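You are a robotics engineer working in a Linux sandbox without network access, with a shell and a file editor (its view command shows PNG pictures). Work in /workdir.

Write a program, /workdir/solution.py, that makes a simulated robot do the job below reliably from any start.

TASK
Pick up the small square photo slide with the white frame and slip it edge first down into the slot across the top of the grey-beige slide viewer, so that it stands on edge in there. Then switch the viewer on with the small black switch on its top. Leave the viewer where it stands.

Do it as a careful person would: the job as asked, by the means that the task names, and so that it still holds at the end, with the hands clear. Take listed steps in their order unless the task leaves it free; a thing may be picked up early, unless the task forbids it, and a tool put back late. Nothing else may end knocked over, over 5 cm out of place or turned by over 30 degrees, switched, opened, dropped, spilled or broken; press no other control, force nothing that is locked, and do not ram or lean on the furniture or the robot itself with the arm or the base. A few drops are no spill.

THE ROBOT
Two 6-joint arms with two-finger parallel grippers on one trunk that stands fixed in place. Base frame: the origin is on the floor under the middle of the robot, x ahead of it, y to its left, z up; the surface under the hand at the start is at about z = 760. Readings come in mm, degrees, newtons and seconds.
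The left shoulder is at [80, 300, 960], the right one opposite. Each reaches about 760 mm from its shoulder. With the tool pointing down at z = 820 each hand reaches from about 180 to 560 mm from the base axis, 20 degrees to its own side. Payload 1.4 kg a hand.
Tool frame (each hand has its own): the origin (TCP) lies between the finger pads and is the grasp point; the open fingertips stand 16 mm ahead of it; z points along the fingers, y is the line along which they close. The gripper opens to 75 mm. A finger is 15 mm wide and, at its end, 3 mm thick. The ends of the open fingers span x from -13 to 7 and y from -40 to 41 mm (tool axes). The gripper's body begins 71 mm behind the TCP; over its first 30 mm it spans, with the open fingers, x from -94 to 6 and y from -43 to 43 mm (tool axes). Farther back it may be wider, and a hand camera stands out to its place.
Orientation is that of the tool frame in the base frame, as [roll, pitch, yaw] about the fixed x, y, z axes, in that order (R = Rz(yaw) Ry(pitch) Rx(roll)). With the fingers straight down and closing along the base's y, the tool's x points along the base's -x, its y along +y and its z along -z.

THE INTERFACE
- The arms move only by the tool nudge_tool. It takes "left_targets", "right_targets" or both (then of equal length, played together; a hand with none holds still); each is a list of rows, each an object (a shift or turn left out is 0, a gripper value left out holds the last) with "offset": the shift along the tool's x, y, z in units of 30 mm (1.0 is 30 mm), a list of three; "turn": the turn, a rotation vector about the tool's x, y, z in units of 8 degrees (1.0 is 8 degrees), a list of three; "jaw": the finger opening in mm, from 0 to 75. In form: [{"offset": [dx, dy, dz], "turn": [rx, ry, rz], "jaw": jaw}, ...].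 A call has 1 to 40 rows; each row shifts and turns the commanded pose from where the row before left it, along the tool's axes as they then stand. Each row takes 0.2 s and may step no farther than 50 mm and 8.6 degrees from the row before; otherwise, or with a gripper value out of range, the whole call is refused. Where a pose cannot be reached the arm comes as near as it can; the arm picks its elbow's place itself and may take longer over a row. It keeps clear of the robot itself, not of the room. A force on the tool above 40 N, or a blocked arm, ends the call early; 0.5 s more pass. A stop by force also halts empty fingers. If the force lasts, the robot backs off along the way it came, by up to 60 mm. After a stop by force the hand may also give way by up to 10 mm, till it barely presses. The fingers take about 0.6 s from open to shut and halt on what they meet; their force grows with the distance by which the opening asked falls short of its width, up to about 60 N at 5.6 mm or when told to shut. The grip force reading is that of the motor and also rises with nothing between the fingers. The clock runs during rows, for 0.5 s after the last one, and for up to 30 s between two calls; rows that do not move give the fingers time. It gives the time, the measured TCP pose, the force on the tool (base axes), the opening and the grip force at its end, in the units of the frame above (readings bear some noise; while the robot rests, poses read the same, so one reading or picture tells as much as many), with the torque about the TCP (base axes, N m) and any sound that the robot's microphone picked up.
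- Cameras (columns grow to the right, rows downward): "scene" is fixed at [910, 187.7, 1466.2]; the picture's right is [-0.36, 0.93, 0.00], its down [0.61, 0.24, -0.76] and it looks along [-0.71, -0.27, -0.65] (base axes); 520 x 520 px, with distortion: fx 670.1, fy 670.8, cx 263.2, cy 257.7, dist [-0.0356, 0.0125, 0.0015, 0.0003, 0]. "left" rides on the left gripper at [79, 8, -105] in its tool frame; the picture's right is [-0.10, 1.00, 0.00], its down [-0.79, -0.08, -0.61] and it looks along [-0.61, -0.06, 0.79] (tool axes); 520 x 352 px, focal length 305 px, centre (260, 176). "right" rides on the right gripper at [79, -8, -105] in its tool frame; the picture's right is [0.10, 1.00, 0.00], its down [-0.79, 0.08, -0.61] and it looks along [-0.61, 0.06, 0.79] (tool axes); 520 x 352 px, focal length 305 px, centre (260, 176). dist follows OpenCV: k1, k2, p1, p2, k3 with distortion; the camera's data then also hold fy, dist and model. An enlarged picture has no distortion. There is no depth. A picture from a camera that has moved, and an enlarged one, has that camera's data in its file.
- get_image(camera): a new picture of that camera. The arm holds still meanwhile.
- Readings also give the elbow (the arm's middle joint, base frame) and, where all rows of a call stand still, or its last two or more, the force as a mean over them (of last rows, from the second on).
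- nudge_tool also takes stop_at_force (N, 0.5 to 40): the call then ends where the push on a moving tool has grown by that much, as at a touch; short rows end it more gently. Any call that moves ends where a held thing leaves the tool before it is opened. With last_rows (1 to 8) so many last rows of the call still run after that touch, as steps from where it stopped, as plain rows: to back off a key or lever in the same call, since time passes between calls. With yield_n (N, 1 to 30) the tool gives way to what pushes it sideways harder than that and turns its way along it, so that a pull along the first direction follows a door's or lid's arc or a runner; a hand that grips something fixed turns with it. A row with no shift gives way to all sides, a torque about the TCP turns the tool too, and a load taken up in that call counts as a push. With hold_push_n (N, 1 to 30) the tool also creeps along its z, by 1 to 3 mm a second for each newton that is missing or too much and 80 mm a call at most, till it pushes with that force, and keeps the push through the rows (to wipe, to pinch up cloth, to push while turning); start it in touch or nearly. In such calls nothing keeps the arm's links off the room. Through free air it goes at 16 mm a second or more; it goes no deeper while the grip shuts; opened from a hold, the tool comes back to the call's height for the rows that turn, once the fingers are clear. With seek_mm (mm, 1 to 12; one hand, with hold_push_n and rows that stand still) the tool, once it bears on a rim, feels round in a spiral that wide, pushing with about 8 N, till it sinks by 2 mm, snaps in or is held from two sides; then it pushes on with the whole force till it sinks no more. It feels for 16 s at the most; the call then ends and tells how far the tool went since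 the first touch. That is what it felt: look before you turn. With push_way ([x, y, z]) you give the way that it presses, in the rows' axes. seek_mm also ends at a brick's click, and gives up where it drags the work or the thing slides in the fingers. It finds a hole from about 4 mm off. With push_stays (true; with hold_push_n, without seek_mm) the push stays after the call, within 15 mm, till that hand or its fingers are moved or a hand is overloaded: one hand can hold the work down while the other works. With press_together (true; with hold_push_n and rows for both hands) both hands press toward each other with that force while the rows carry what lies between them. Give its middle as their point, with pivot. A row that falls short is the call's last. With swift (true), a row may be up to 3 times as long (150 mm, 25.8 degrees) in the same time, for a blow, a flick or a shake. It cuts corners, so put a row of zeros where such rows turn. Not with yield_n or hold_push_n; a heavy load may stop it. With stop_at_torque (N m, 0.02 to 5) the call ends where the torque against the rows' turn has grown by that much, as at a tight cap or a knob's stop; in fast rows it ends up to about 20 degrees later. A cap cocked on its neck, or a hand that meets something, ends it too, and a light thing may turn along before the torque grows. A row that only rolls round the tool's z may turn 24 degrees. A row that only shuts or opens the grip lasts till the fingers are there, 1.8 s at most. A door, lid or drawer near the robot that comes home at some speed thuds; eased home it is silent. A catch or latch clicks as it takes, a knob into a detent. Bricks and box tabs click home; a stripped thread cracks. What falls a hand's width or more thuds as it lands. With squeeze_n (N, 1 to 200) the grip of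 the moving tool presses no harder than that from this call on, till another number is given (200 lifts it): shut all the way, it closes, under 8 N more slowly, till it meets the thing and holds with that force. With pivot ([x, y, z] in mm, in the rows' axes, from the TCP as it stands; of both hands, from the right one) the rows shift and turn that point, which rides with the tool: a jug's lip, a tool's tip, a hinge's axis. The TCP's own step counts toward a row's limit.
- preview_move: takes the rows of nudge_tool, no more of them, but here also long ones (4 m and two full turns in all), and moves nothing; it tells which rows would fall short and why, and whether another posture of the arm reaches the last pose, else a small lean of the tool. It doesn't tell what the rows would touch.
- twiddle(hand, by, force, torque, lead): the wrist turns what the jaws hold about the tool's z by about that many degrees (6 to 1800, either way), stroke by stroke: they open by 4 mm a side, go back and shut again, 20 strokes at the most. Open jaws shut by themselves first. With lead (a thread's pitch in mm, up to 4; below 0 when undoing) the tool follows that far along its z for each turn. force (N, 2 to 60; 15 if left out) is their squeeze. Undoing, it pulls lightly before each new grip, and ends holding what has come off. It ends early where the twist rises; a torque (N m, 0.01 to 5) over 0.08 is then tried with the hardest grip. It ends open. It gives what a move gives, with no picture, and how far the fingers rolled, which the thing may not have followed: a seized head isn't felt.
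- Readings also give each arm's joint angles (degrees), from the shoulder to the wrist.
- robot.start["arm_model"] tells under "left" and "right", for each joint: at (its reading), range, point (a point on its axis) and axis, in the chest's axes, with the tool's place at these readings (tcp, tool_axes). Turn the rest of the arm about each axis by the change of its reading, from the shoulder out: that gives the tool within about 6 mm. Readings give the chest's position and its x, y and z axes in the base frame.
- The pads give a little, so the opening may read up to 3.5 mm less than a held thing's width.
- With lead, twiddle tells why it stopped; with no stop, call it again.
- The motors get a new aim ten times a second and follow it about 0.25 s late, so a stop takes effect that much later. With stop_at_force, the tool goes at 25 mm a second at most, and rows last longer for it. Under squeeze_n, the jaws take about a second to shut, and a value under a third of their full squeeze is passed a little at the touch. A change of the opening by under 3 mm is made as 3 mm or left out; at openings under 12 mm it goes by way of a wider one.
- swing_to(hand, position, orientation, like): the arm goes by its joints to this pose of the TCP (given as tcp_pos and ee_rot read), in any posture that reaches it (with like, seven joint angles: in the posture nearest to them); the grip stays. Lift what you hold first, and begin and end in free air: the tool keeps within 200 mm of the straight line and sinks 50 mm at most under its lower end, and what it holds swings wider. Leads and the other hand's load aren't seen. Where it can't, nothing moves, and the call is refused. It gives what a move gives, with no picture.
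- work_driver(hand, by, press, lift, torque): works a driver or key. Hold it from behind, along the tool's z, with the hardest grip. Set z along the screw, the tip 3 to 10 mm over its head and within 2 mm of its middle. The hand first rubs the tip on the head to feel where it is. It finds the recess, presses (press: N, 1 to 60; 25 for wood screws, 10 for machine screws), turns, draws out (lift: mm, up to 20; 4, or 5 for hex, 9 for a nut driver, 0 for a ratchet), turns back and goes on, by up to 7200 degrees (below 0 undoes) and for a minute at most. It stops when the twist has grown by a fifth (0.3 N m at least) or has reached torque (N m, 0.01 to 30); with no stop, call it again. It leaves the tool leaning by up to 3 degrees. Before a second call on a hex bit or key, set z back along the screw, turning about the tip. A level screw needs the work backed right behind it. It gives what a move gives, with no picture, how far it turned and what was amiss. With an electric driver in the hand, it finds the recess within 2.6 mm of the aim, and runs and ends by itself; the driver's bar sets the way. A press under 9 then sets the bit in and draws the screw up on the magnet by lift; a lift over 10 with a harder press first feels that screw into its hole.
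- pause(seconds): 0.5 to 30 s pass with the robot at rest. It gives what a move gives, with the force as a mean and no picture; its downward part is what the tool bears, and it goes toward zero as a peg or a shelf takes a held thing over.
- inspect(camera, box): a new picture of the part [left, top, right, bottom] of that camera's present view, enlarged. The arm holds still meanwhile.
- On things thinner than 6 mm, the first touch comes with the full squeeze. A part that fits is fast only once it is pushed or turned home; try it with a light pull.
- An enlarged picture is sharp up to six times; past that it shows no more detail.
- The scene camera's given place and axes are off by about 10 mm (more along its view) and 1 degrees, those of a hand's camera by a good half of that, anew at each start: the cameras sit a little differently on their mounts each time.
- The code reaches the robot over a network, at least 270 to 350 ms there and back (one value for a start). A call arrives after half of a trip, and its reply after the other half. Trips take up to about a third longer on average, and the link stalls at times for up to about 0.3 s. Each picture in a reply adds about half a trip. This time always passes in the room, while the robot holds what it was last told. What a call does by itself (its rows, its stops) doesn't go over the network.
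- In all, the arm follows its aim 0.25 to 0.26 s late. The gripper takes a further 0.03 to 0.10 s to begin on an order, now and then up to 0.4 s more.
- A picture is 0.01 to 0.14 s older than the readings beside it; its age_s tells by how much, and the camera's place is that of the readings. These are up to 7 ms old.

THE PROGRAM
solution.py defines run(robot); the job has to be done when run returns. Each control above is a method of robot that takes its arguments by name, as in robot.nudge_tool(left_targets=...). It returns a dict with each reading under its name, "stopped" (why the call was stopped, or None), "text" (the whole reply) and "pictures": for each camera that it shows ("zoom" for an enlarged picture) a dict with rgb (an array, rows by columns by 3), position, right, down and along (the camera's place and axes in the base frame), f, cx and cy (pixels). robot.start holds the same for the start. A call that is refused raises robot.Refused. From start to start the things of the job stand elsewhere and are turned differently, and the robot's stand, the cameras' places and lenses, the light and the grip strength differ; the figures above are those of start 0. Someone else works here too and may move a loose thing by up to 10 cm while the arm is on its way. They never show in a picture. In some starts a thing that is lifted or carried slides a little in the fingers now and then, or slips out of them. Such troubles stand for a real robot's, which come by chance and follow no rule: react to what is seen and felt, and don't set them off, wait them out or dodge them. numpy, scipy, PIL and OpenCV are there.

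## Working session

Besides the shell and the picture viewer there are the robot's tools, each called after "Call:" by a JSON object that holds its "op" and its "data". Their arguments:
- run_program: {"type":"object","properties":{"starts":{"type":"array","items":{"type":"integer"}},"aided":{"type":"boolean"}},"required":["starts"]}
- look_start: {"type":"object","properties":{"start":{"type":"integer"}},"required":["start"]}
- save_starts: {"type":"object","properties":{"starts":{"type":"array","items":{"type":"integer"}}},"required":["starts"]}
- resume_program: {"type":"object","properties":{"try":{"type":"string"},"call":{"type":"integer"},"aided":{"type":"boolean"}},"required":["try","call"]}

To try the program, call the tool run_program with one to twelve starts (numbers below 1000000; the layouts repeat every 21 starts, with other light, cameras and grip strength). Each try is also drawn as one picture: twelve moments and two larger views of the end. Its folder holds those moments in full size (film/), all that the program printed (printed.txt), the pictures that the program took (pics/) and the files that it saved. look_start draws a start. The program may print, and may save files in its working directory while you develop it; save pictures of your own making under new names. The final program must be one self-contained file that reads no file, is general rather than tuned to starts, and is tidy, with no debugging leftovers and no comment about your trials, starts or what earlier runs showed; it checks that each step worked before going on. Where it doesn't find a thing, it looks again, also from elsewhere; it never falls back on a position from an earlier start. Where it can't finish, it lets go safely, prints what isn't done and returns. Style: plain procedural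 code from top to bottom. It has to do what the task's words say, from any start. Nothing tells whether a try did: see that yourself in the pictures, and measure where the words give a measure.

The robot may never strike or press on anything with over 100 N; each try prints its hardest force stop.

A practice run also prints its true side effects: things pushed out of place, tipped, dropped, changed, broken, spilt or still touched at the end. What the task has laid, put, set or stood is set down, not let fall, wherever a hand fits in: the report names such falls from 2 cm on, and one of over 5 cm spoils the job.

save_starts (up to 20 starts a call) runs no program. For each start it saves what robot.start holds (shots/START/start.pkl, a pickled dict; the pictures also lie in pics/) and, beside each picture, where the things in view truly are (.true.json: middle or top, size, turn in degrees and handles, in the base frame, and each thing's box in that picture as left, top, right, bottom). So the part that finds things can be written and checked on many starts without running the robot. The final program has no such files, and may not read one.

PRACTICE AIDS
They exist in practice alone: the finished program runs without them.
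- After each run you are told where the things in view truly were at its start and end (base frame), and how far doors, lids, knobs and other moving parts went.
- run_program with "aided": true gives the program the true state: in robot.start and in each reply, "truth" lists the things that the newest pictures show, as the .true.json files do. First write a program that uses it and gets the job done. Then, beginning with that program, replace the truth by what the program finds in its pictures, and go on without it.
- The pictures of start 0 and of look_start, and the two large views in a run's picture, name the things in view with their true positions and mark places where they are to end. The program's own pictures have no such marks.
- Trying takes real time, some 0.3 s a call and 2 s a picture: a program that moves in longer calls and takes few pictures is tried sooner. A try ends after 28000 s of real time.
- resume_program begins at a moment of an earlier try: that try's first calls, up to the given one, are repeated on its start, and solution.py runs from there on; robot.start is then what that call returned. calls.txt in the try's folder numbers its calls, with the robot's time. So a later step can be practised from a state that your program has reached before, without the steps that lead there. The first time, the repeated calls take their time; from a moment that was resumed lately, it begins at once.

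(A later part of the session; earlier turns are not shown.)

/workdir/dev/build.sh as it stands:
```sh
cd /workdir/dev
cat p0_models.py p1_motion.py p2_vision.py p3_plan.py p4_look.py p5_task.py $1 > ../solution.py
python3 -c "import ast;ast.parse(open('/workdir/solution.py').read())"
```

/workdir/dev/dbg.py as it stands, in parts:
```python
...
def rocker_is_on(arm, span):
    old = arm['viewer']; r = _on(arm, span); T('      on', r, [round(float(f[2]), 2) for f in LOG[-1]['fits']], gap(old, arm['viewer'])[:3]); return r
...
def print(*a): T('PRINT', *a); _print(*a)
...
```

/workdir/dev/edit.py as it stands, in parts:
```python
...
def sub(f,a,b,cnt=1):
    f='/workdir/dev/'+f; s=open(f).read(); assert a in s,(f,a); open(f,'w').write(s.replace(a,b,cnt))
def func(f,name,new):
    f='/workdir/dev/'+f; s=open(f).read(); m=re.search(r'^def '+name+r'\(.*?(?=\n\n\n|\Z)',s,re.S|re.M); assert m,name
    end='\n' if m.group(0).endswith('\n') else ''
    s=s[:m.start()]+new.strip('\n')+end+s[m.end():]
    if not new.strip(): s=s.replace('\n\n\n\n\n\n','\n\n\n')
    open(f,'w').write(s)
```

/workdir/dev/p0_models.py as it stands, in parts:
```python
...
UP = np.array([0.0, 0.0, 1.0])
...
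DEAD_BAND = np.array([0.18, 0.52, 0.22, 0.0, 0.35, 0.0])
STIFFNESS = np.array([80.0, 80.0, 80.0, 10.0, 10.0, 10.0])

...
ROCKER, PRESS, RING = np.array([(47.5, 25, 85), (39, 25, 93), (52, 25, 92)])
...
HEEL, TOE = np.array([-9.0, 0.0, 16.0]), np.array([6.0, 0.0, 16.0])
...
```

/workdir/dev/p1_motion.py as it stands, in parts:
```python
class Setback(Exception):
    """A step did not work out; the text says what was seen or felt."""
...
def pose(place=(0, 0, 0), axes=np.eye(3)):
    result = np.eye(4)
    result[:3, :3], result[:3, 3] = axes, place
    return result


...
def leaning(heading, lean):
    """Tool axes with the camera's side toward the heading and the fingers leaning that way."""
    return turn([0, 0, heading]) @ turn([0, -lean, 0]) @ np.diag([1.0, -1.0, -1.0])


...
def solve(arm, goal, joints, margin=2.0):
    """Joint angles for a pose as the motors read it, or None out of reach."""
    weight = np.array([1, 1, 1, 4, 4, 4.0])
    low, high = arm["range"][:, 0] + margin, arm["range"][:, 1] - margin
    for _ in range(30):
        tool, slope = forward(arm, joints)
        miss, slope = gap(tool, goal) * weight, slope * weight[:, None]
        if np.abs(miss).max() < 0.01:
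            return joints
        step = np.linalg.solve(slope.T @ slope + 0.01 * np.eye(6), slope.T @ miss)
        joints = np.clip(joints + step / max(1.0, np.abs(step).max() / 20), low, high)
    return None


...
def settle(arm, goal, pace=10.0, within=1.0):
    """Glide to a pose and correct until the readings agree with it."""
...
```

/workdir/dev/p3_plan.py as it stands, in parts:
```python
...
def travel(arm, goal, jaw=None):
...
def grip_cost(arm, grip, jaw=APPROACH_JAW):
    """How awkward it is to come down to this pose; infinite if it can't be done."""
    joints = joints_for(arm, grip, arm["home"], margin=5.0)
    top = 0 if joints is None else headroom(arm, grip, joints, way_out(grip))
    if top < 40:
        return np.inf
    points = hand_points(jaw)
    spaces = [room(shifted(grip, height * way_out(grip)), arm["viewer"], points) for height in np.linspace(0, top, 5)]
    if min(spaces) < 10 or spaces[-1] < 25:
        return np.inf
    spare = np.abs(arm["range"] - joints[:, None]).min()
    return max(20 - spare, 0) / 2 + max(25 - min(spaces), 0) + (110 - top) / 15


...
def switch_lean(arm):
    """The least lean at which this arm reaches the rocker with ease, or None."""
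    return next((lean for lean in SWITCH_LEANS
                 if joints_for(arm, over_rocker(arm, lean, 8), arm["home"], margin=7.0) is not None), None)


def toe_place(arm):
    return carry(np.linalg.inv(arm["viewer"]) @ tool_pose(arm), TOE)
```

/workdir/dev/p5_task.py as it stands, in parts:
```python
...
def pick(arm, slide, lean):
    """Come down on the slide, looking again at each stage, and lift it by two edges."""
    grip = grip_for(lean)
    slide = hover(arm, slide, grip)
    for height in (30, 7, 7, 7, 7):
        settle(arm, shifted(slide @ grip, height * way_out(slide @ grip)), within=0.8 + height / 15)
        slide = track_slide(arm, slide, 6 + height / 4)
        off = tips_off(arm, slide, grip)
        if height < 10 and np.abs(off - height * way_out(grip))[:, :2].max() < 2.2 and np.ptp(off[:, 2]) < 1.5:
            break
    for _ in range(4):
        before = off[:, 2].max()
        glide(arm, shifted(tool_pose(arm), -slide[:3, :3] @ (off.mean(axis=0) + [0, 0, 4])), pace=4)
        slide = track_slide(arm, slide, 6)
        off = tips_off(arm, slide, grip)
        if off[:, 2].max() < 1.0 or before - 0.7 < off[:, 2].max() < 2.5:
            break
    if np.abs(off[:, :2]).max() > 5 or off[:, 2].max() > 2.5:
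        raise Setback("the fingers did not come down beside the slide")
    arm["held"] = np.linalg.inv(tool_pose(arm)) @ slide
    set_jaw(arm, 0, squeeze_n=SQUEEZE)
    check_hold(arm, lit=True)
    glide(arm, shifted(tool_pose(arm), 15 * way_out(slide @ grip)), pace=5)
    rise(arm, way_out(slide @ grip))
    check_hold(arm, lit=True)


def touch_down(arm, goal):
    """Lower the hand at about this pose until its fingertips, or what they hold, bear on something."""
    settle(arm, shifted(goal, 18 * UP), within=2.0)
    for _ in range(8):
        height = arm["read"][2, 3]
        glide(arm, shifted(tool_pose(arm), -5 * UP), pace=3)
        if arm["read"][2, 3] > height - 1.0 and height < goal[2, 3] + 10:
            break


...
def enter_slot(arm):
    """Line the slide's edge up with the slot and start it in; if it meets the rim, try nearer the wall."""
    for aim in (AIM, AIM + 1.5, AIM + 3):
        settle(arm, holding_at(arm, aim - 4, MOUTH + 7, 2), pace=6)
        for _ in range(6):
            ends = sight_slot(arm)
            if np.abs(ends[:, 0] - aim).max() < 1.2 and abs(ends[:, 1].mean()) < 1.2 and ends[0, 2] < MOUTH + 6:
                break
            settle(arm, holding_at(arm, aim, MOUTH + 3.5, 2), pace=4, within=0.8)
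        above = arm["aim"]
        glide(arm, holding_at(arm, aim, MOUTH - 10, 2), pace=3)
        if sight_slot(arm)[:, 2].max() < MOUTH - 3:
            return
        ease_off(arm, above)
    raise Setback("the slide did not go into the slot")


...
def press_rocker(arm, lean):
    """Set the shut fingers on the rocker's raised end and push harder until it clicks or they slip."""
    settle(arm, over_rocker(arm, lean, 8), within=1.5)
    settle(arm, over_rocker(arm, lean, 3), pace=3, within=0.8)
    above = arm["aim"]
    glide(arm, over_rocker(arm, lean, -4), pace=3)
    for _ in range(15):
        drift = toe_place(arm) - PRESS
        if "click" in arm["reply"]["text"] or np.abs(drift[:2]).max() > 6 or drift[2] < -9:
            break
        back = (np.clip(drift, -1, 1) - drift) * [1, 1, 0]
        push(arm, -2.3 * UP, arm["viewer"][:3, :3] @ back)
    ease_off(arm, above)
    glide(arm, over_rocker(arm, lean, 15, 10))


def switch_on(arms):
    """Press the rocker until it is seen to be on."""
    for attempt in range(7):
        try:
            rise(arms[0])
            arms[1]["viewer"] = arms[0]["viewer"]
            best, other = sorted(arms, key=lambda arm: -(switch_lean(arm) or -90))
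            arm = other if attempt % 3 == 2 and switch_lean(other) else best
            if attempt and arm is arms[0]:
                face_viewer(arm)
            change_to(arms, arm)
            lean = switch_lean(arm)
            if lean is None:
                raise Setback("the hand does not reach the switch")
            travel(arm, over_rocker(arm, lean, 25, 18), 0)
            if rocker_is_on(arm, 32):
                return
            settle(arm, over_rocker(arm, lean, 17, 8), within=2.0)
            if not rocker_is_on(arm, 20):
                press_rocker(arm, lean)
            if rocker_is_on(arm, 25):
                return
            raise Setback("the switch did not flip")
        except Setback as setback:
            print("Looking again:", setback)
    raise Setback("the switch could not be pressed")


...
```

```bash
cd /workdir; cat > /tmp/ed2.py <<'E'
exec(open('/workdir/dev/edit.py').read())
sub('p0_models.py','STIFFNESS =','MARGIN_SHARE = np.array([1.0, 1.0, 4.0, 1.0, 1.0, 1.0])\nSTIFFNESS =')
sub('p1_motion.py','''    """Joint angles for a pose as the motors read it, or None out of reach."""''','''    """Joint angles for a pose as the motors read it, or None out of reach.

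    The elbow keeps a wider margin than the other joints, since a straight arm is hard to steer.
    """''')
sub('p1_motion.py','''arm["range"][:, 0] + margin, arm["range"][:, 1] - margin''','''arm["range"][:, 0] + margin * MARGIN_SHARE, arm["range"][:, 1] - margin * MARGIN_SHARE''')
sub('p3_plan.py','''spare = np.abs(arm["range"] - joints[:, None]).min()''','''spare = (np.abs(arm["range"].T - joints) / MARGIN_SHARE).min()''')
func('p3_plan.py','over_rocker','''
def over_rocker(arm, lean, height):
    """The tool's pose with the fingers' lowest corner this high over the rocker's raised end."""
    axes = leaning(180, lean)
    return arm["viewer"] @ pose(PRESS + height * UP - axes @ TOE, axes)
''')
sub('p3_plan.py','over_rocker(arm, lean, 8), arm["home"], margin=7.0)','over_rocker(arm, lean, 36), arm["home"], margin=5.0)')
f='p5_task.py'
sub(f,'over_rocker(arm, lean, 15, 10)','over_rocker(arm, lean, 22)')
sub(f,'''            travel(arm, over_rocker(arm, lean, 25, 18), 0)
            if rocker_is_on(arm, 32):
                return
            settle(arm, over_rocker(arm, lean, 17, 8), within=2.0)
            if not rocker_is_on(arm, 20):
                press_rocker(arm, lean)
            if rocker_is_on(arm, 25):
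                return
            raise Setback("the switch did not flip")
''','''            travel(arm, over_rocker(arm, lean, 34), 0)
            if rocker_is_on(arm, 32):
                return
            for _ in range(8):
                settle(arm, over_rocker(arm, lean, 22), within=1.5)
                if rocker_is_on(arm, 22):
                    return
                if np.abs(toe_place(arm) - PRESS)[:2].max() < 2:
                    break
            press_rocker(arm, lean)
            if rocker_is_on(arm, 25):
                return
            raise Setback("the switch did not flip")
''')
sub(f,'''        for _ in range(6):
            ends = sight_slot''','''        for _ in range(8):
            ends = sight_slot''')
sub(f,'for height in (30, 7, 7, 7, 7):','for height in (30, 7, 7, 7, 7, 7, 7):')
E
python3 /tmp/ed2.py; sh dev/build.sh dbg.py; cat > dev/summ.py <<'E'
import sys,glob,re,pickle,numpy as np
for d in sorted(glob.glob('/workdir/runs/'+sys.argv[1]+'_*'),key=lambda d:int(d.split('start')[-1])):
    try: t=open(d+'/trace.txt').read()
    except: print(d,'no trace'); continue
    L=t.split('\n'); n=int(d.split('start')[-1])
    tags=[l.split()[1] for l in L if l.startswith('#')]
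    print(n,'L%d'%(n%21),'|',' '.join(re.sub(r"[(),']",'',l).split(' at ')[0].replace('GRIP ','G:').replace('right','r').replace('left','l').replace(' ','/') for l in L if l.startswith(('GRIP','DRAG','press'))),
      '| looks',{k:tags.count(v) for k,v in dict(sv='survey',pk='pick',en='enter_slot.track_viewer',rk='switch_on.rocker_is_on').items()}.values().__repr__()[12:-1],'pushes',t.count('  toe'))
    for l in L:
        if l.startswith('STOP'): print('     ',re.sub('stopped in row|; the commanded pose is now the measured one','',l)[:130])
E
python3 dev/summ.py 023
```

```text
49 L7 | G:r/126/0 G:r/213/-20 G:r/95/30 press/l/-32 | looks [4, 11, 6, 3] pushes 13
51 L9 | G:r/147/-20 G:r/94/30 G:r/91/30 G:r/94/30 press/r/-38 press/r/-38 | looks [6, 20, 3, 5] pushes 14
      STOP pick  6 (right hand): the held thing left the tool t 79.9 [ 478.9 -194.5  842.6] 29.4
      STOP pick  5 (right hand): the held thing left the tool t 114.8 [ 477.  -189.3  845.1] 29.4
52 L10 | G:r/85/30 press/r/-32 | looks [1, 4, 4, 3] pushes 11
53 L11 | G:r/252/-30 G:r/254/-30 G:r/94/30 press/l/-17 | looks [7, 11, 3, 3] pushes 10
```

Call:
{"op": "run_program", "data": {"starts": [51,56,57,58,59,60,61,62], "aided": true}}

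```text
start 51: the program ran to its end; ended at 232 s after 150 calls; force stops 0; side effects: none; picture: runs/024_start51/film.png
truly, at the start (base frame, mm): photo slide middle [575.0, -154.0, 761.0], turned 59.0 degrees; slide viewer slot top [521.0, 20.0, 782.0], turned 90.0 degrees; slide viewer switch middle [569.0, 45.0, 849.0], turned to -0.0 degrees (shut 0.0, open 24.0); slide viewer middle [543.0, 20.0, 802.0], turned 90.0 degrees; battery tester button middle [720.0, 330.0, 784.0], slid to -0.0 (shut 0.0, open 2.0); rechargeable battery middle [730.0, 270.0, 767.0], turned 90.0 degrees; rechargeable battery middle [730.0, 230.0, 767.0], turned -105.0 degrees; battery tester middle [740.0, 350.0, 773.0], turned -90.0 degrees; coin middle [685.0, -532.0, 761.0], turned -30.0 degrees; lantern crank middle [530.0, 710.0, 794.0], turned to 0.0 degrees (shut 0.0, open 360.0)
truly, at the end (base frame, mm): photo slide middle [523.0, 20.0, 807.0], turned -179.0 degrees; slide viewer slot top [522.0, 20.0, 782.0], turned 90.0 degrees; slide viewer switch middle [568.0, 45.0, 849.0], turned to 24.0 degrees (shut 0.0, open 24.0); tin of metal polish middle [510.0, -640.0, 771.0], turned -90.0 degrees; lantern crank middle [530.0, 710.0, 794.0], turned to 0.0 degrees (shut 0.0, open 360.0); battery tester button middle [720.0, 330.0, 784.0], slid to -0.0 (shut 0.0, open 2.0)
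truly, parts that move: slide viewer switch turns from 0 (shut) to 24 (open) degrees: -0 at the start, -0 to 24 on the way, 24 at the end; battery tester button slides from 0 (shut) to 2 (open) mm: -0 at the start, -0 to -0 on the way, -0 at the end; lantern crank turns from 0 (shut) to 360 (open) degrees: 0 at the start, 0 to 0 on the way, 0 at the end; money jar lid turns from 0 (shut) to 110 (open) degrees: -0 at the start, -0 to -0 on the way, -0 at the end
Looking again: the slide is not where it was
Looking again: stopped in row 5 (right hand): the held thing left the tool; the commanded pose is now the measured one
Done: the slide stands in the slot and the viewer is on.

start 56: the program ran to its end; ended at 138 s after 90 calls; force stops 0; side effects: none; picture: runs/024_start56/film.png
truly, at the start (base frame, mm): photo slide middle [382.0, -141.0, 761.0], turned -119.0 degrees; slide viewer switch middle [469.0, 45.0, 849.0], turned to -0.0 degrees (shut 0.0, open 24.0); battery tester button middle [620.0, 330.0, 784.0], slid to -0.0 (shut 0.0, open 2.0); rechargeable battery middle [630.0, 270.0, 767.0], turned 90.0 degrees; rechargeable battery middle [630.0, 230.0, 767.0], turned -105.0 degrees; battery tester middle [640.0, 350.0, 773.0], turned -90.0 degrees; slide viewer middle [443.0, 20.0, 802.0], turned 90.0 degrees; coin middle [595.0, -496.0, 761.0], turned -30.0 degrees; counting money jar middle [705.0, -370.0, 830.0], turned -90.0 degrees; coin middle [585.0, -532.0, 761.0], turned -30.0 degrees; coin middle [629.0, -532.0, 761.0], turned -30.0 degrees; lever nutcracker middle [650.0, 630.0, 794.0], turned -90.0 degrees
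truly, at the end (base frame, mm): photo slide middle [420.0, 21.0, 807.0], turned -90.0 degrees; slide viewer switch middle [467.0, 45.0, 849.0], turned to 24.0 degrees (shut 0.0, open 24.0); tin of metal polish middle [410.0, -640.0, 771.0], turned -90.0 degrees; coin middle [590.0, -460.0, 761.0], turned -30.0 degrees; battery tester button middle [620.0, 330.0, 784.0], slid to -0.0 (shut 0.0, open 2.0); coin middle [595.0, -496.0, 761.0], turned -30.0 degrees; battery tester middle [640.0, 350.0, 773.0], turned -90.0 degrees; coin middle [630.0, -460.0, 761.0], turned -30.0 degrees; rechargeable battery middle [630.0, 270.0, 767.0], turned 90.0 degrees; coin middle [638.0, -496.0, 761.0], turned -30.0 degrees; rechargeable battery middle [630.0, 230.0, 767.0], turned -105.0 degrees; coin middle [671.0, -460.0, 761.0], turned -30.0 degrees; slide viewer middle [443.0, 20.0, 802.0], turned 90.0 degrees; counting money jar middle [705.0, -370.0, 830.0], turned -90.0 degrees; coin middle [680.0, -496.0, 761.0], turned -30.0 degrees
truly, parts that move: slide viewer switch turns from 0 (shut) to 24 (open) degrees: -0 at the start, -0 to 24 on the way, 24 at the end; battery tester button slides from 0 (shut) to 2 (open) mm: -0 at the start, -0 to -0 on the way, -0 at the end; money jar lid turns from 0 (shut) to 110 (open) degrees: -0 at the start, -0 to -0 on the way, -0 at the end
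Looking again: the slide is not where it was
Done: the slide stands in the slot and the viewer is on.

start 57: the program ran to its end; ended at 163 s after 112 calls; force stops 1, the hardest at 40 N; side effects: none; picture: runs/024_start57/film.png
truly, at the start (base frame, mm): photo slide middle [467.0, -77.0, 761.0], turned -22.0 degrees; slide viewer slot top [521.0, 70.0, 782.0], turned 90.0 degrees; slide viewer switch middle [569.0, 95.0, 849.0], turned to -0.0 degrees (shut 0.0, open 24.0); slide viewer middle [543.0, 70.0, 802.0], turned 90.0 degrees; coin middle [690.0, -410.0, 761.0], turned -30.0 degrees; rechargeable battery middle [730.0, 320.0, 767.0], turned 90.0 degrees; rechargeable battery middle [730.0, 280.0, 767.0], turned -105.0 degrees; coin middle [730.0, -410.0, 761.0], turned -30.0 degrees; battery tester middle [740.0, 400.0, 773.0], turned -90.0 degrees; counting money jar middle [805.0, -320.0, 830.0], turned -90.0 degrees
truly, at the end (base frame, mm): photo slide middle [520.0, 68.0, 807.0], turned 171.0 degrees; slide viewer slot top [521.0, 70.0, 782.0], turned 90.0 degrees; slide viewer switch middle [567.0, 95.0, 849.0], turned to 24.0 degrees (shut 0.0, open 24.0); tin of metal polish middle [510.0, -590.0, 771.0], turned -90.0 degrees; slide viewer middle [543.0, 70.0, 802.0], turned 90.0 degrees; coin middle [690.0, -410.0, 761.0], turned -30.0 degrees; coin middle [685.0, -482.0, 761.0], turned -30.0 degrees; coin middle [695.0, -446.0, 761.0], turned -30.0 degrees
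truly, parts that move: slide viewer switch turns from 0 (shut) to 24 (open) degrees: -0 at the start, -0 to 24 on the way, 24 at the end; battery tester button slides from 0 (shut) to 2 (open) mm: -0 at the start, -0 to -0 on the way, -0 at the end
Looking again: stopped in row 2 (left hand): the force on the tool passed its limit at 40 N (the readings are from after the stop); the commanded pose is now the measured one
Done: the slide stands in the slot and the viewer is on.

start 58: the program ran to its end; ended at 100 s after 74 calls; force stops 0; side effects: none; picture: runs/024_start58/film.png
truly, at the start (base frame, mm): photo slide middle [445.0, -205.0, 761.0], turned -179.0 degrees; slide viewer slot top [471.0, -30.0, 782.0], turned 90.0 degrees; slide viewer switch middle [519.0, -5.0, 849.0], turned to -0.0 degrees (shut 0.0, open 24.0); battery tester button middle [670.0, 280.0, 784.0], slid to -0.0 (shut 0.0, open 2.0); slide viewer middle [493.0, -30.0, 802.0], turned 90.0 degrees; battery tester middle [690.0, 300.0, 773.0], turned -90.0 degrees; rechargeable battery middle [680.0, 220.0, 767.0], turned 90.0 degrees; rechargeable battery middle [680.0, 180.0, 767.0], turned -105.0 degrees; coin middle [640.0, -510.0, 761.0], turned -30.0 degrees; coin middle [645.0, -546.0, 761.0], turned -30.0 degrees; money jar lid middle [749.0, -420.0, 898.0], turned to -0.0 degrees (shut 0.0, open 110.0); coin middle [680.0, -510.0, 761.0], turned -30.0 degrees; counting money jar middle [755.0, -420.0, 830.0], turned -90.0 degrees; coin middle [635.0, -582.0, 761.0], turned -30.0 degrees; coin middle [688.0, -546.0, 761.0], turned -30.0 degrees; money jar zero button middle [780.0, -420.0, 909.0], slid to -0.0 (shut 0.0, open 2.0)
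truly, at the end (base frame, mm): photo slide middle [473.0, -32.0, 807.0], turned -91.0 degrees; slide viewer slot top [471.0, -30.0, 782.0], turned 90.0 degrees; slide viewer switch middle [517.0, -5.0, 849.0], turned to 24.0 degrees (shut 0.0, open 24.0); tin of metal polish middle [460.0, -690.0, 771.0], turned -90.0 degrees; coin middle [640.0, -510.0, 761.0], turned -30.0 degrees; battery tester button middle [670.0, 280.0, 784.0], slid to -0.0 (shut 0.0, open 2.0); coin middle [645.0, -546.0, 761.0], turned -30.0 degrees; slide viewer middle [493.0, -30.0, 802.0], turned 90.0 degrees; coin middle [635.0, -582.0, 761.0], turned -30.0 degrees; battery tester middle [690.0, 300.0, 773.0], turned -90.0 degrees; coin middle [680.0, -510.0, 761.0], turned -30.0 degrees; rechargeable battery middle [680.0, 220.0, 767.0], turned 90.0 degrees
truly, parts that move: slide viewer switch turns from 0 (shut) to 24 (open) degrees: -0 at the start, -0 to 24 on the way, 24 at the end; battery tester button slides from 0 (shut) to 2 (open) mm: -0 at the start, -0 to -0 on the way, -0 at the end; money jar lid turns from 0 (shut) to 110 (open) degrees: -0 at the start, -0 to -0 on the way, -0 at the end; money jar zero button slides from 0 (shut) to 2 (open) mm: -0 at the start, -0 to -0 on the way, -0 at the end
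Done: the slide stands in the slot and the viewer is on.

start 59: the program ran to its end; ended at 135 s after 84 calls; force stops 0; side effects: none; picture: runs/024_start59/film.png
truly, at the start (base frame, mm): photo slide middle [516.0, -172.0, 761.0], turned 112.0 degrees; slide viewer slot top [471.0, 70.0, 782.0], turned 90.0 degrees; slide viewer switch middle [519.0, 95.0, 849.0], turned to -0.0 degrees (shut 0.0, open 24.0); slide viewer middle [493.0, 70.0, 802.0], turned 90.0 degrees; coin middle [640.0, -410.0, 761.0], turned -30.0 degrees; battery tester button middle [670.0, 380.0, 784.0], slid to -0.0 (shut 0.0, open 2.0); rechargeable battery middle [680.0, 320.0, 767.0], turned 90.0 degrees; rechargeable battery middle [680.0, 280.0, 767.0], turned -105.0 degrees; coin middle [645.0, -446.0, 761.0], turned -30.0 degrees; tin of metal polish middle [460.0, -590.0, 771.0], turned -90.0 degrees; coin middle [635.0, -482.0, 761.0], turned -30.0 degrees; coin middle [680.0, -410.0, 761.0], turned -30.0 degrees; battery tester middle [690.0, 400.0, 773.0], turned -90.0 degrees; coin middle [688.0, -446.0, 761.0], turned -30.0 degrees; money jar lid middle [749.0, -320.0, 898.0], turned to -0.0 degrees (shut 0.0, open 110.0); coin middle [679.0, -482.0, 761.0], turned -30.0 degrees
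truly, at the end (base frame, mm): slide viewer slot top [471.0, 70.0, 782.0], turned 90.0 degrees; slide viewer switch middle [517.0, 95.0, 849.0], turned to 24.0 degrees (shut 0.0, open 24.0); tin of metal polish middle [460.0, -590.0, 771.0], turned -90.0 degrees; coin middle [640.0, -410.0, 761.0], turned -30.0 degrees; slide viewer middle [494.0, 70.0, 802.0], turned 90.0 degrees; coin middle [635.0, -482.0, 761.0], turned -30.0 degrees; coin middle [645.0, -446.0, 761.0], turned -30.0 degrees; battery tester button middle [670.0, 380.0, 784.0], slid to -0.0 (shut 0.0, open 2.0); rechargeable battery middle [680.0, 320.0, 767.0], turned 90.0 degrees; coin middle [680.0, -410.0, 761.0], turned -30.0 degrees; battery tester middle [690.0, 400.0, 773.0], turned -90.0 degrees; rechargeable battery middle [680.0, 280.0, 767.0], turned -105.0 degrees; coin middle [679.0, -482.0, 761.0], turned -30.0 degrees; coin middle [688.0, -446.0, 761.0], turned -30.0 degrees; lantern crank middle [480.0, 760.0, 794.0], turned to 0.0 degrees (shut 0.0, open 360.0)
truly, parts that move: slide viewer switch turns from 0 (shut) to 24 (open) degrees: -0 at the start, -0 to 24 on the way, 24 at the end; battery tester button slides from 0 (shut) to 2 (open) mm: -0 at the start, -0 to -0 on the way, -0 at the end; money jar lid turns from 0 (shut) to 110 (open) degrees: -0 at the start, -0 to -0 on the way, -0 at the end; money jar zero button slides from 0 (shut) to 2 (open) mm: -0 at the start, -0 to -0 on the way, -0 at the end; lantern crank turns from 0 (shut) to 360 (open) degrees: 0 at the start, 0 to 0 on the way, 0 at the end
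Looking again: the slide is not where it was
Done: the slide stands in the slot and the viewer is on.

start 60: the program ran to its end; ended at 109 s after 79 calls; force stops 0; side effects: none; picture: runs/024_start60/film.png
truly, at the start (base frame, mm): photo slide middle [376.0, 10.0, 761.0], turned 31.0 degrees; slide viewer slot top [471.0, 20.0, 782.0], turned 90.0 degrees; slide viewer switch middle [519.0, 45.0, 849.0], turned to -0.0 degrees (shut 0.0, open 24.0); battery tester button middle [670.0, 330.0, 784.0], slid to -0.0 (shut 0.0, open 2.0); rechargeable battery middle [680.0, 270.0, 767.0], turned 90.0 degrees; slide viewer middle [493.0, 20.0, 802.0], turned 90.0 degrees; rechargeable battery middle [680.0, 230.0, 767.0], turned -105.0 degrees; battery tester middle [690.0, 350.0, 773.0], turned -90.0 degrees; counting money jar middle [755.0, -370.0, 830.0], turned -90.0 degrees; lantern crank middle [480.0, 710.0, 794.0], turned to 0.0 degrees (shut 0.0, open 360.0)
truly, at the end (base frame, mm): photo slide middle [473.0, 18.0, 807.0], turned -179.0 degrees; slide viewer slot top [472.0, 20.0, 782.0], turned 90.0 degrees; slide viewer switch middle [518.0, 45.0, 849.0], turned to 24.0 degrees (shut 0.0, open 24.0); tin of metal polish middle [460.0, -640.0, 771.0], turned -90.0 degrees; coin middle [640.0, -460.0, 761.0], turned -30.0 degrees; battery tester button middle [670.0, 330.0, 784.0], slid to -0.0 (shut 0.0, open 2.0); lantern crank middle [480.0, 710.0, 794.0], turned to 0.0 degrees (shut 0.0, open 360.0); coin middle [645.0, -496.0, 761.0], turned -30.0 degrees; coin middle [635.0, -532.0, 761.0], turned -30.0 degrees; battery tester middle [690.0, 350.0, 773.0], turned -90.0 degrees; rechargeable battery middle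 [680.0, 270.0, 767.0], turned 90.0 degrees; coin middle [680.0, -460.0, 761.0], turned -30.0 degrees; slide viewer middle [495.0, 20.0, 802.0], turned 90.0 degrees; rechargeable battery middle [680.0, 230.0, 767.0], turned -105.0 degrees; lantern switch middle [431.0, 780.0, 809.0], turned to -0.0 degrees (shut 0.0, open 24.0); coin middle [688.0, -496.0, 761.0], turned -30.0 degrees
truly, parts that move: slide viewer switch turns from 0 (shut) to 24 (open) degrees: -0 at the start, -0 to 24 on the way, 24 at the end; battery tester button slides from 0 (shut) to 2 (open) mm: -0 at the start, -0 to -0 on the way, -0 at the end; lantern crank turns from 0 (shut) to 360 (open) degrees: 0 at the start, 0 to 0 on the way, 0 at the end; money jar lid turns from 0 (shut) to 110 (open) degrees: -0 at the start, -0 to -0 on the way, -0 at the end; lantern switch turns from 0 (shut) to 24 (open) degrees: -0 at the start, -0 to -0 on the way, -0 at the end
Done: the slide stands in the slot and the viewer is on.

start 61: the program ran to its end; ended at 167 s after 118 calls; force stops 0; side effects: none; picture: runs/024_start61/film.png
truly, at the start (base frame, mm): photo slide middle [451.0, -96.0, 761.0], turned -40.0 degrees; slide viewer slot top [421.0, 20.0, 782.0], turned 90.0 degrees; slide viewer switch middle [469.0, 45.0, 849.0], turned to -0.0 degrees (shut 0.0, open 24.0); battery tester button middle [620.0, 330.0, 784.0], slid to -0.0 (shut 0.0, open 2.0); rechargeable battery middle [630.0, 270.0, 767.0], turned 90.0 degrees; rechargeable battery middle [630.0, 230.0, 767.0], turned -105.0 degrees; battery tester middle [640.0, 350.0, 773.0], turned -90.0 degrees; coin middle [590.0, -460.0, 761.0], turned -30.0 degrees; slide viewer middle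 [443.0, 20.0, 802.0], turned 90.0 degrees; coin middle [595.0, -496.0, 761.0], turned -30.0 degrees; coin middle [630.0, -460.0, 761.0], turned -30.0 degrees; money jar lid middle [699.0, -370.0, 898.0], turned to -0.0 degrees (shut 0.0, open 110.0); counting money jar middle [705.0, -370.0, 830.0], turned -90.0 degrees; coin middle [585.0, -532.0, 761.0], turned -30.0 degrees; coin middle [638.0, -496.0, 761.0], turned -30.0 degrees; coin middle [671.0, -460.0, 761.0], turned -30.0 degrees
truly, at the end (base frame, mm): photo slide middle [420.0, 20.0, 807.0], turned 90.0 degrees; slide viewer slot top [421.0, 20.0, 782.0], turned 90.0 degrees; slide viewer switch middle [467.0, 45.0, 849.0], turned to 24.0 degrees (shut 0.0, open 24.0); tin of metal polish middle [410.0, -640.0, 771.0], turned -90.0 degrees; coin middle [590.0, -460.0, 761.0], turned -30.0 degrees; battery tester button middle [620.0, 330.0, 784.0], slid to -0.0 (shut 0.0, open 2.0); coin middle [595.0, -496.0, 761.0], turned -30.0 degrees; coin middle [585.0, -532.0, 761.0], turned -30.0 degrees; battery tester middle [640.0, 350.0, 773.0], turned -90.0 degrees; rechargeable battery middle [630.0, 270.0, 767.0], turned 90.0 degrees; coin middle [630.0, -460.0, 761.0], turned -30.0 degrees; rechargeable battery middle [630.0, 230.0, 767.0], turned -105.0 degrees; coin middle [638.0, -496.0, 761.0], turned -30.0 degrees; coin middle [629.0, -532.0, 761.0], turned -30.0 degrees; money jar lid middle [699.0, -370.0, 898.0], turned to -0.0 degrees (shut 0.0, open 110.0); slide viewer middle [443.0, 20.0, 802.0], turned 90.0 degrees
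truly, parts that move: slide viewer switch turns from 0 (shut) to 24 (open) degrees: -0 at the start, -0 to 24 on the way, 24 at the end; battery tester button slides from 0 (shut) to 2 (open) mm: -0 at the start, -0 to -0 on the way, -0 at the end; money jar lid turns from 0 (shut) to 110 (open) degrees: -0 at the start, -0 to -0 on the way, -0 at the end; money jar zero button slides from 0 (shut) to 2 (open) mm: -0 at the start, -0 to -0 on the way, -0 at the end
Looking again: the slide is not where it was
Done: the slide stands in the slot and the viewer is on.

start 62: the program ran to its end; ended at 144 s after 97 calls; force stops 0; side effects: none; picture: runs/024_start62/film.png
truly, at the start (base frame, mm): photo slide middle [429.0, -167.0, 761.0], turned 141.0 degrees; slide viewer slot top [471.0, 70.0, 782.0], turned 90.0 degrees; slide viewer switch middle [519.0, 95.0, 849.0], turned to -0.0 degrees (shut 0.0, open 24.0); slide viewer middle [493.0, 70.0, 802.0], turned 90.0 degrees; coin middle [640.0, -410.0, 761.0], turned -30.0 degrees; battery tester button middle [670.0, 380.0, 784.0], slid to -0.0 (shut 0.0, open 2.0); rechargeable battery middle [680.0, 280.0, 767.0], turned -105.0 degrees; rechargeable battery middle [680.0, 320.0, 767.0], turned 90.0 degrees; coin middle [645.0, -446.0, 761.0], turned -30.0 degrees; tin of metal polish middle [460.0, -590.0, 771.0], turned -90.0 degrees; coin middle [635.0, -482.0, 761.0], turned -30.0 degrees; coin middle [680.0, -410.0, 761.0], turned -30.0 degrees; battery tester middle [690.0, 400.0, 773.0], turned -90.0 degrees; coin middle [688.0, -446.0, 761.0], turned -30.0 degrees; money jar lid middle [749.0, -320.0, 898.0], turned to -0.0 degrees (shut 0.0, open 110.0); coin middle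 [679.0, -482.0, 761.0], turned -30.0 degrees
truly, at the end (base frame, mm): photo slide middle [473.0, 68.0, 807.0], turned 0.0 degrees; slide viewer slot top [472.0, 70.0, 782.0], turned 90.0 degrees; slide viewer switch middle [518.0, 95.0, 849.0], turned to 24.0 degrees (shut 0.0, open 24.0); tin of metal polish middle [460.0, -590.0, 771.0], turned -90.0 degrees; coin middle [640.0, -410.0, 761.0], turned -30.0 degrees; coin middle [635.0, -482.0, 761.0], turned -30.0 degrees; coin middle [645.0, -446.0, 761.0], turned -30.0 degrees; slide viewer middle [494.0, 70.0, 802.0], turned 90.0 degrees; battery tester button middle [670.0, 380.0, 784.0], slid to -0.0 (shut 0.0, open 2.0); felt polishing block middle [470.0, -720.0, 789.0], turned -90.0 degrees; rechargeable battery middle [680.0, 320.0, 767.0], turned 90.0 degrees; coin middle [680.0, -410.0, 761.0], turned -30.0 degrees; battery tester middle [690.0, 400.0, 773.0], turned -90.0 degrees; rechargeable battery middle [680.0, 280.0, 767.0], turned -105.0 degrees; coin middle [679.0, -482.0, 761.0], turned -30.0 degrees; coin middle [688.0, -446.0, 761.0], turned -30.0 degrees
truly, parts that move: slide viewer switch turns from 0 (shut) to 24 (open) degrees: -0 at the start, -0 to 24 on the way, 24 at the end; battery tester button slides from 0 (shut) to 2 (open) mm: -0 at the start, -0 to -0 on the way, -0 at the end; money jar lid turns from 0 (shut) to 110 (open) degrees: -0 at the start, -0 to -0 on the way, -0 at the end
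Looking again: the slide is not where it was
Done: the slide stands in the slot and the viewer is on.
```

```bash
cd /workdir; python3 dev/summ.py 024; sed -n '/^press/,$p' runs/024_start57/trace.txt | cut -c1-130 | sed 's/ S \[.*//'; grep -B8 STOP runs/024_start51/trace.txt | cut -c1-170 | sed 's/ V \[.*\]$//'; for n in 56 58 59 60 61 62 51; do echo $n $(sed -n '/^press/,$p' runs/024_start$n/trace.txt | grep -B3 -A1 HEARD | grep toe | sed 's/toe//; s/F \[.* \([-0-9.]*\) *\]/F\1/'); done
```

```text
51 L9 | G:r/238/-30 G:r/79/30 G:r/80/30 G:r/76/30 press/l/-32 | looks [9, 19, 3, 3] pushes 14
      STOP pick  5 (right hand): the held thing left the tool t 114.5 [ 553.3 -330.8  848. ] 27.0
56 L14 | G:r/331/30 G:r/149/25 press/l/-17 | looks [3, 7, 4, 4] pushes 9
57 L15 | G:r/158/0 G:r/97/30 press/l/-22 | looks [3, 8, 4, 3] pushes 10
      STOP switch_on.press_rocker  2 (left hand): the force on the tool passed its limit at 40 N (the readings are from after the stop) 
58 L16 | G:r/90/30 press/r/-22 | looks [1, 5, 3, 4] pushes 10
59 L17 | G:r/291/25 G:r/289/30 press/l/-17 | looks [2, 7, 4, 3] pushes 9
60 L18 | G:l/36/30 press/l/-22 | looks [1, 5, 4, 3] pushes 15
61 L19 | G:r/142/10 G:r/141/0 G:r/110/30 press/l/-17 | looks [3, 11, 5, 3] pushes 12
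62 L20 | G:r/319/30 G:r/317/30 press/l/-17 | looks [2, 8, 5, 3] pushes 13
press left -22
      toe [37.2 25.7 97.3] F [ 5.7 -2.   0.8]
      toe [ 41.5  24.4 105.3] F [-5.1  2.  -1.2]
      toe [37.9 24.9 98.3] F [ 3.  -1.2  0.8]
      toe [38.5 24.6 99.3] F [-3.5  1.7 -0.9]
      toe [ 39.7  25.2 101.3] F [-5.5  1.9 -1.5]
      toe [39.1 24.7 96. ] F [ 0.1 -0.1  1.1]
      toe [39.2 25.  95.2] F [-11.2   4.4   0.1]
      toe [39.  24.6 95.1] F [ 9.6 -3.4  6.9]
      toe [38.1 25.2 93.8] F [-8.7  4.2  4.3]
STOP switch_on.press_rocker stopped in row 2 (left hand): the force on the tool passed its limit at 40 N (the readings are from af
HEARD switch_on.press_rocker ['heard: click'] t 150.4
      toe [37.9 25.2 94.2] F [ 2.5 -0.8  1.4]
PRINT Looking again: stopped in row 2 (left hand): the force on the tool passed its limit at 40 N (the readings are from after the
#33 switch_on.face_viewer t 154.6 tcp [449.7  63.6 915.4] jaw 74.9
      [0.93, 0.94, 0.53, 0.58, 0.44] [522.6  65.3 763. ] 1.4 tilt [0.7 1.4] trust 1.0 
#34 switch_on.rocker_is_on t 158.5 tcp [563.   89.9 904.4] jaw 0.0
      ring [51.6 25.2  1.2]
      on True [] [0. 0. 0.]
PRINT Done: the slide stands in the slot and the viewer is on.
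#18 pick t 103.0 tcp [ 557.8 -332.1  794.2] jaw 67.0 S [559.0, -303.0, 761.0] 0
      [1.0, 1.0, 1.0] [ 559.2 -315.4  769.8] -100.6 tilt [-3.7  3.8] trust 0.4  tips [-0.5 -1.6  7.3 -0.3 -1.6  7.8]
#19 pick t 105.0 tcp [ 557.8 -331.6  787.7] jaw 67.0 S [559.0, -303.0, 761.0] 0
      [1.0, 1.0, 1.0] [ 559.2 -314.7  769.5] -100.5 tilt [-3.3  4.2] trust 0.4  tips [-0.6 -1.5  1.1 -0.4 -1.5  1.7]
#20 pick t 106.9 tcp [ 558.1 -331.2  787.5] jaw 67.0 S [559.0, -303.0, 761.0] 0
      [1.0] [ 559.4 -314.2  769.4] 79.6 tilt [-3.1  4.6] trust 0.4  tips [-0.6 -1.6  0.9  0.  -1.6  1.7]
#21 pick.check_hold t 110.1 tcp [ 558.5 -331.2  786.9] jaw 49.0 S [563.0, -302.0, 762.0] 0
      [1.0, 0.41] held change [ 0.9 -1.4  0.8  0.3  0.6  2. ] raw [0.8 0.3 0.6]
STOP pick stopped in row 5 (right hand): the held thing left the tool; the commanded pose is now the measured one t 114.5 [ 553.3 -330.8  848. ] 27.0
56 [38.8 23.6 93.1] F4.8 [39.2 24.6 92.6] F4.8 [38.4 24.2 92.4] F7.1 [35.7 24.2 88.9] F6.7
58 [38.9 24.6 95.2] F4.5 [38.2 25.1 94.7] F4.2 [38.2 25. 94.2] F6.5 [35. 25.1 90.5] F5.5
59 [38.5 24.8 96.1] F0.7 [38.7 26.1 94. ] F3.7 [37.4 24.3 93.4] F6.2 [36. 26.3 89.9] F7.3
60 [37.6 25.1 93.7] F7.1 [37.3 25.1 92.8] F9.6 [37.1 25.4 92.3] F11.9 [34.5 25.8 89. ] F12.6
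61 [39. 25.1 93.8] F4.3 [38.7 24.8 93.6] F6.4 [38.1 24.4 92.5] F6.6 [35.6 25.1 89. ] F6.5
62 [39.1 24.5 94. ] F3.5 [38.4 24.1 93.6] F5.4 [38.6 24.9 93. ] F4.7 [35.9 24.5 89.3] F6.2
51 [39.7 24.3 92.1] F [39.6 24.8 91.3] F10.4 [38.9 24.5 90.7] F11.2 [35.4 25. 87.9] F14.1
```

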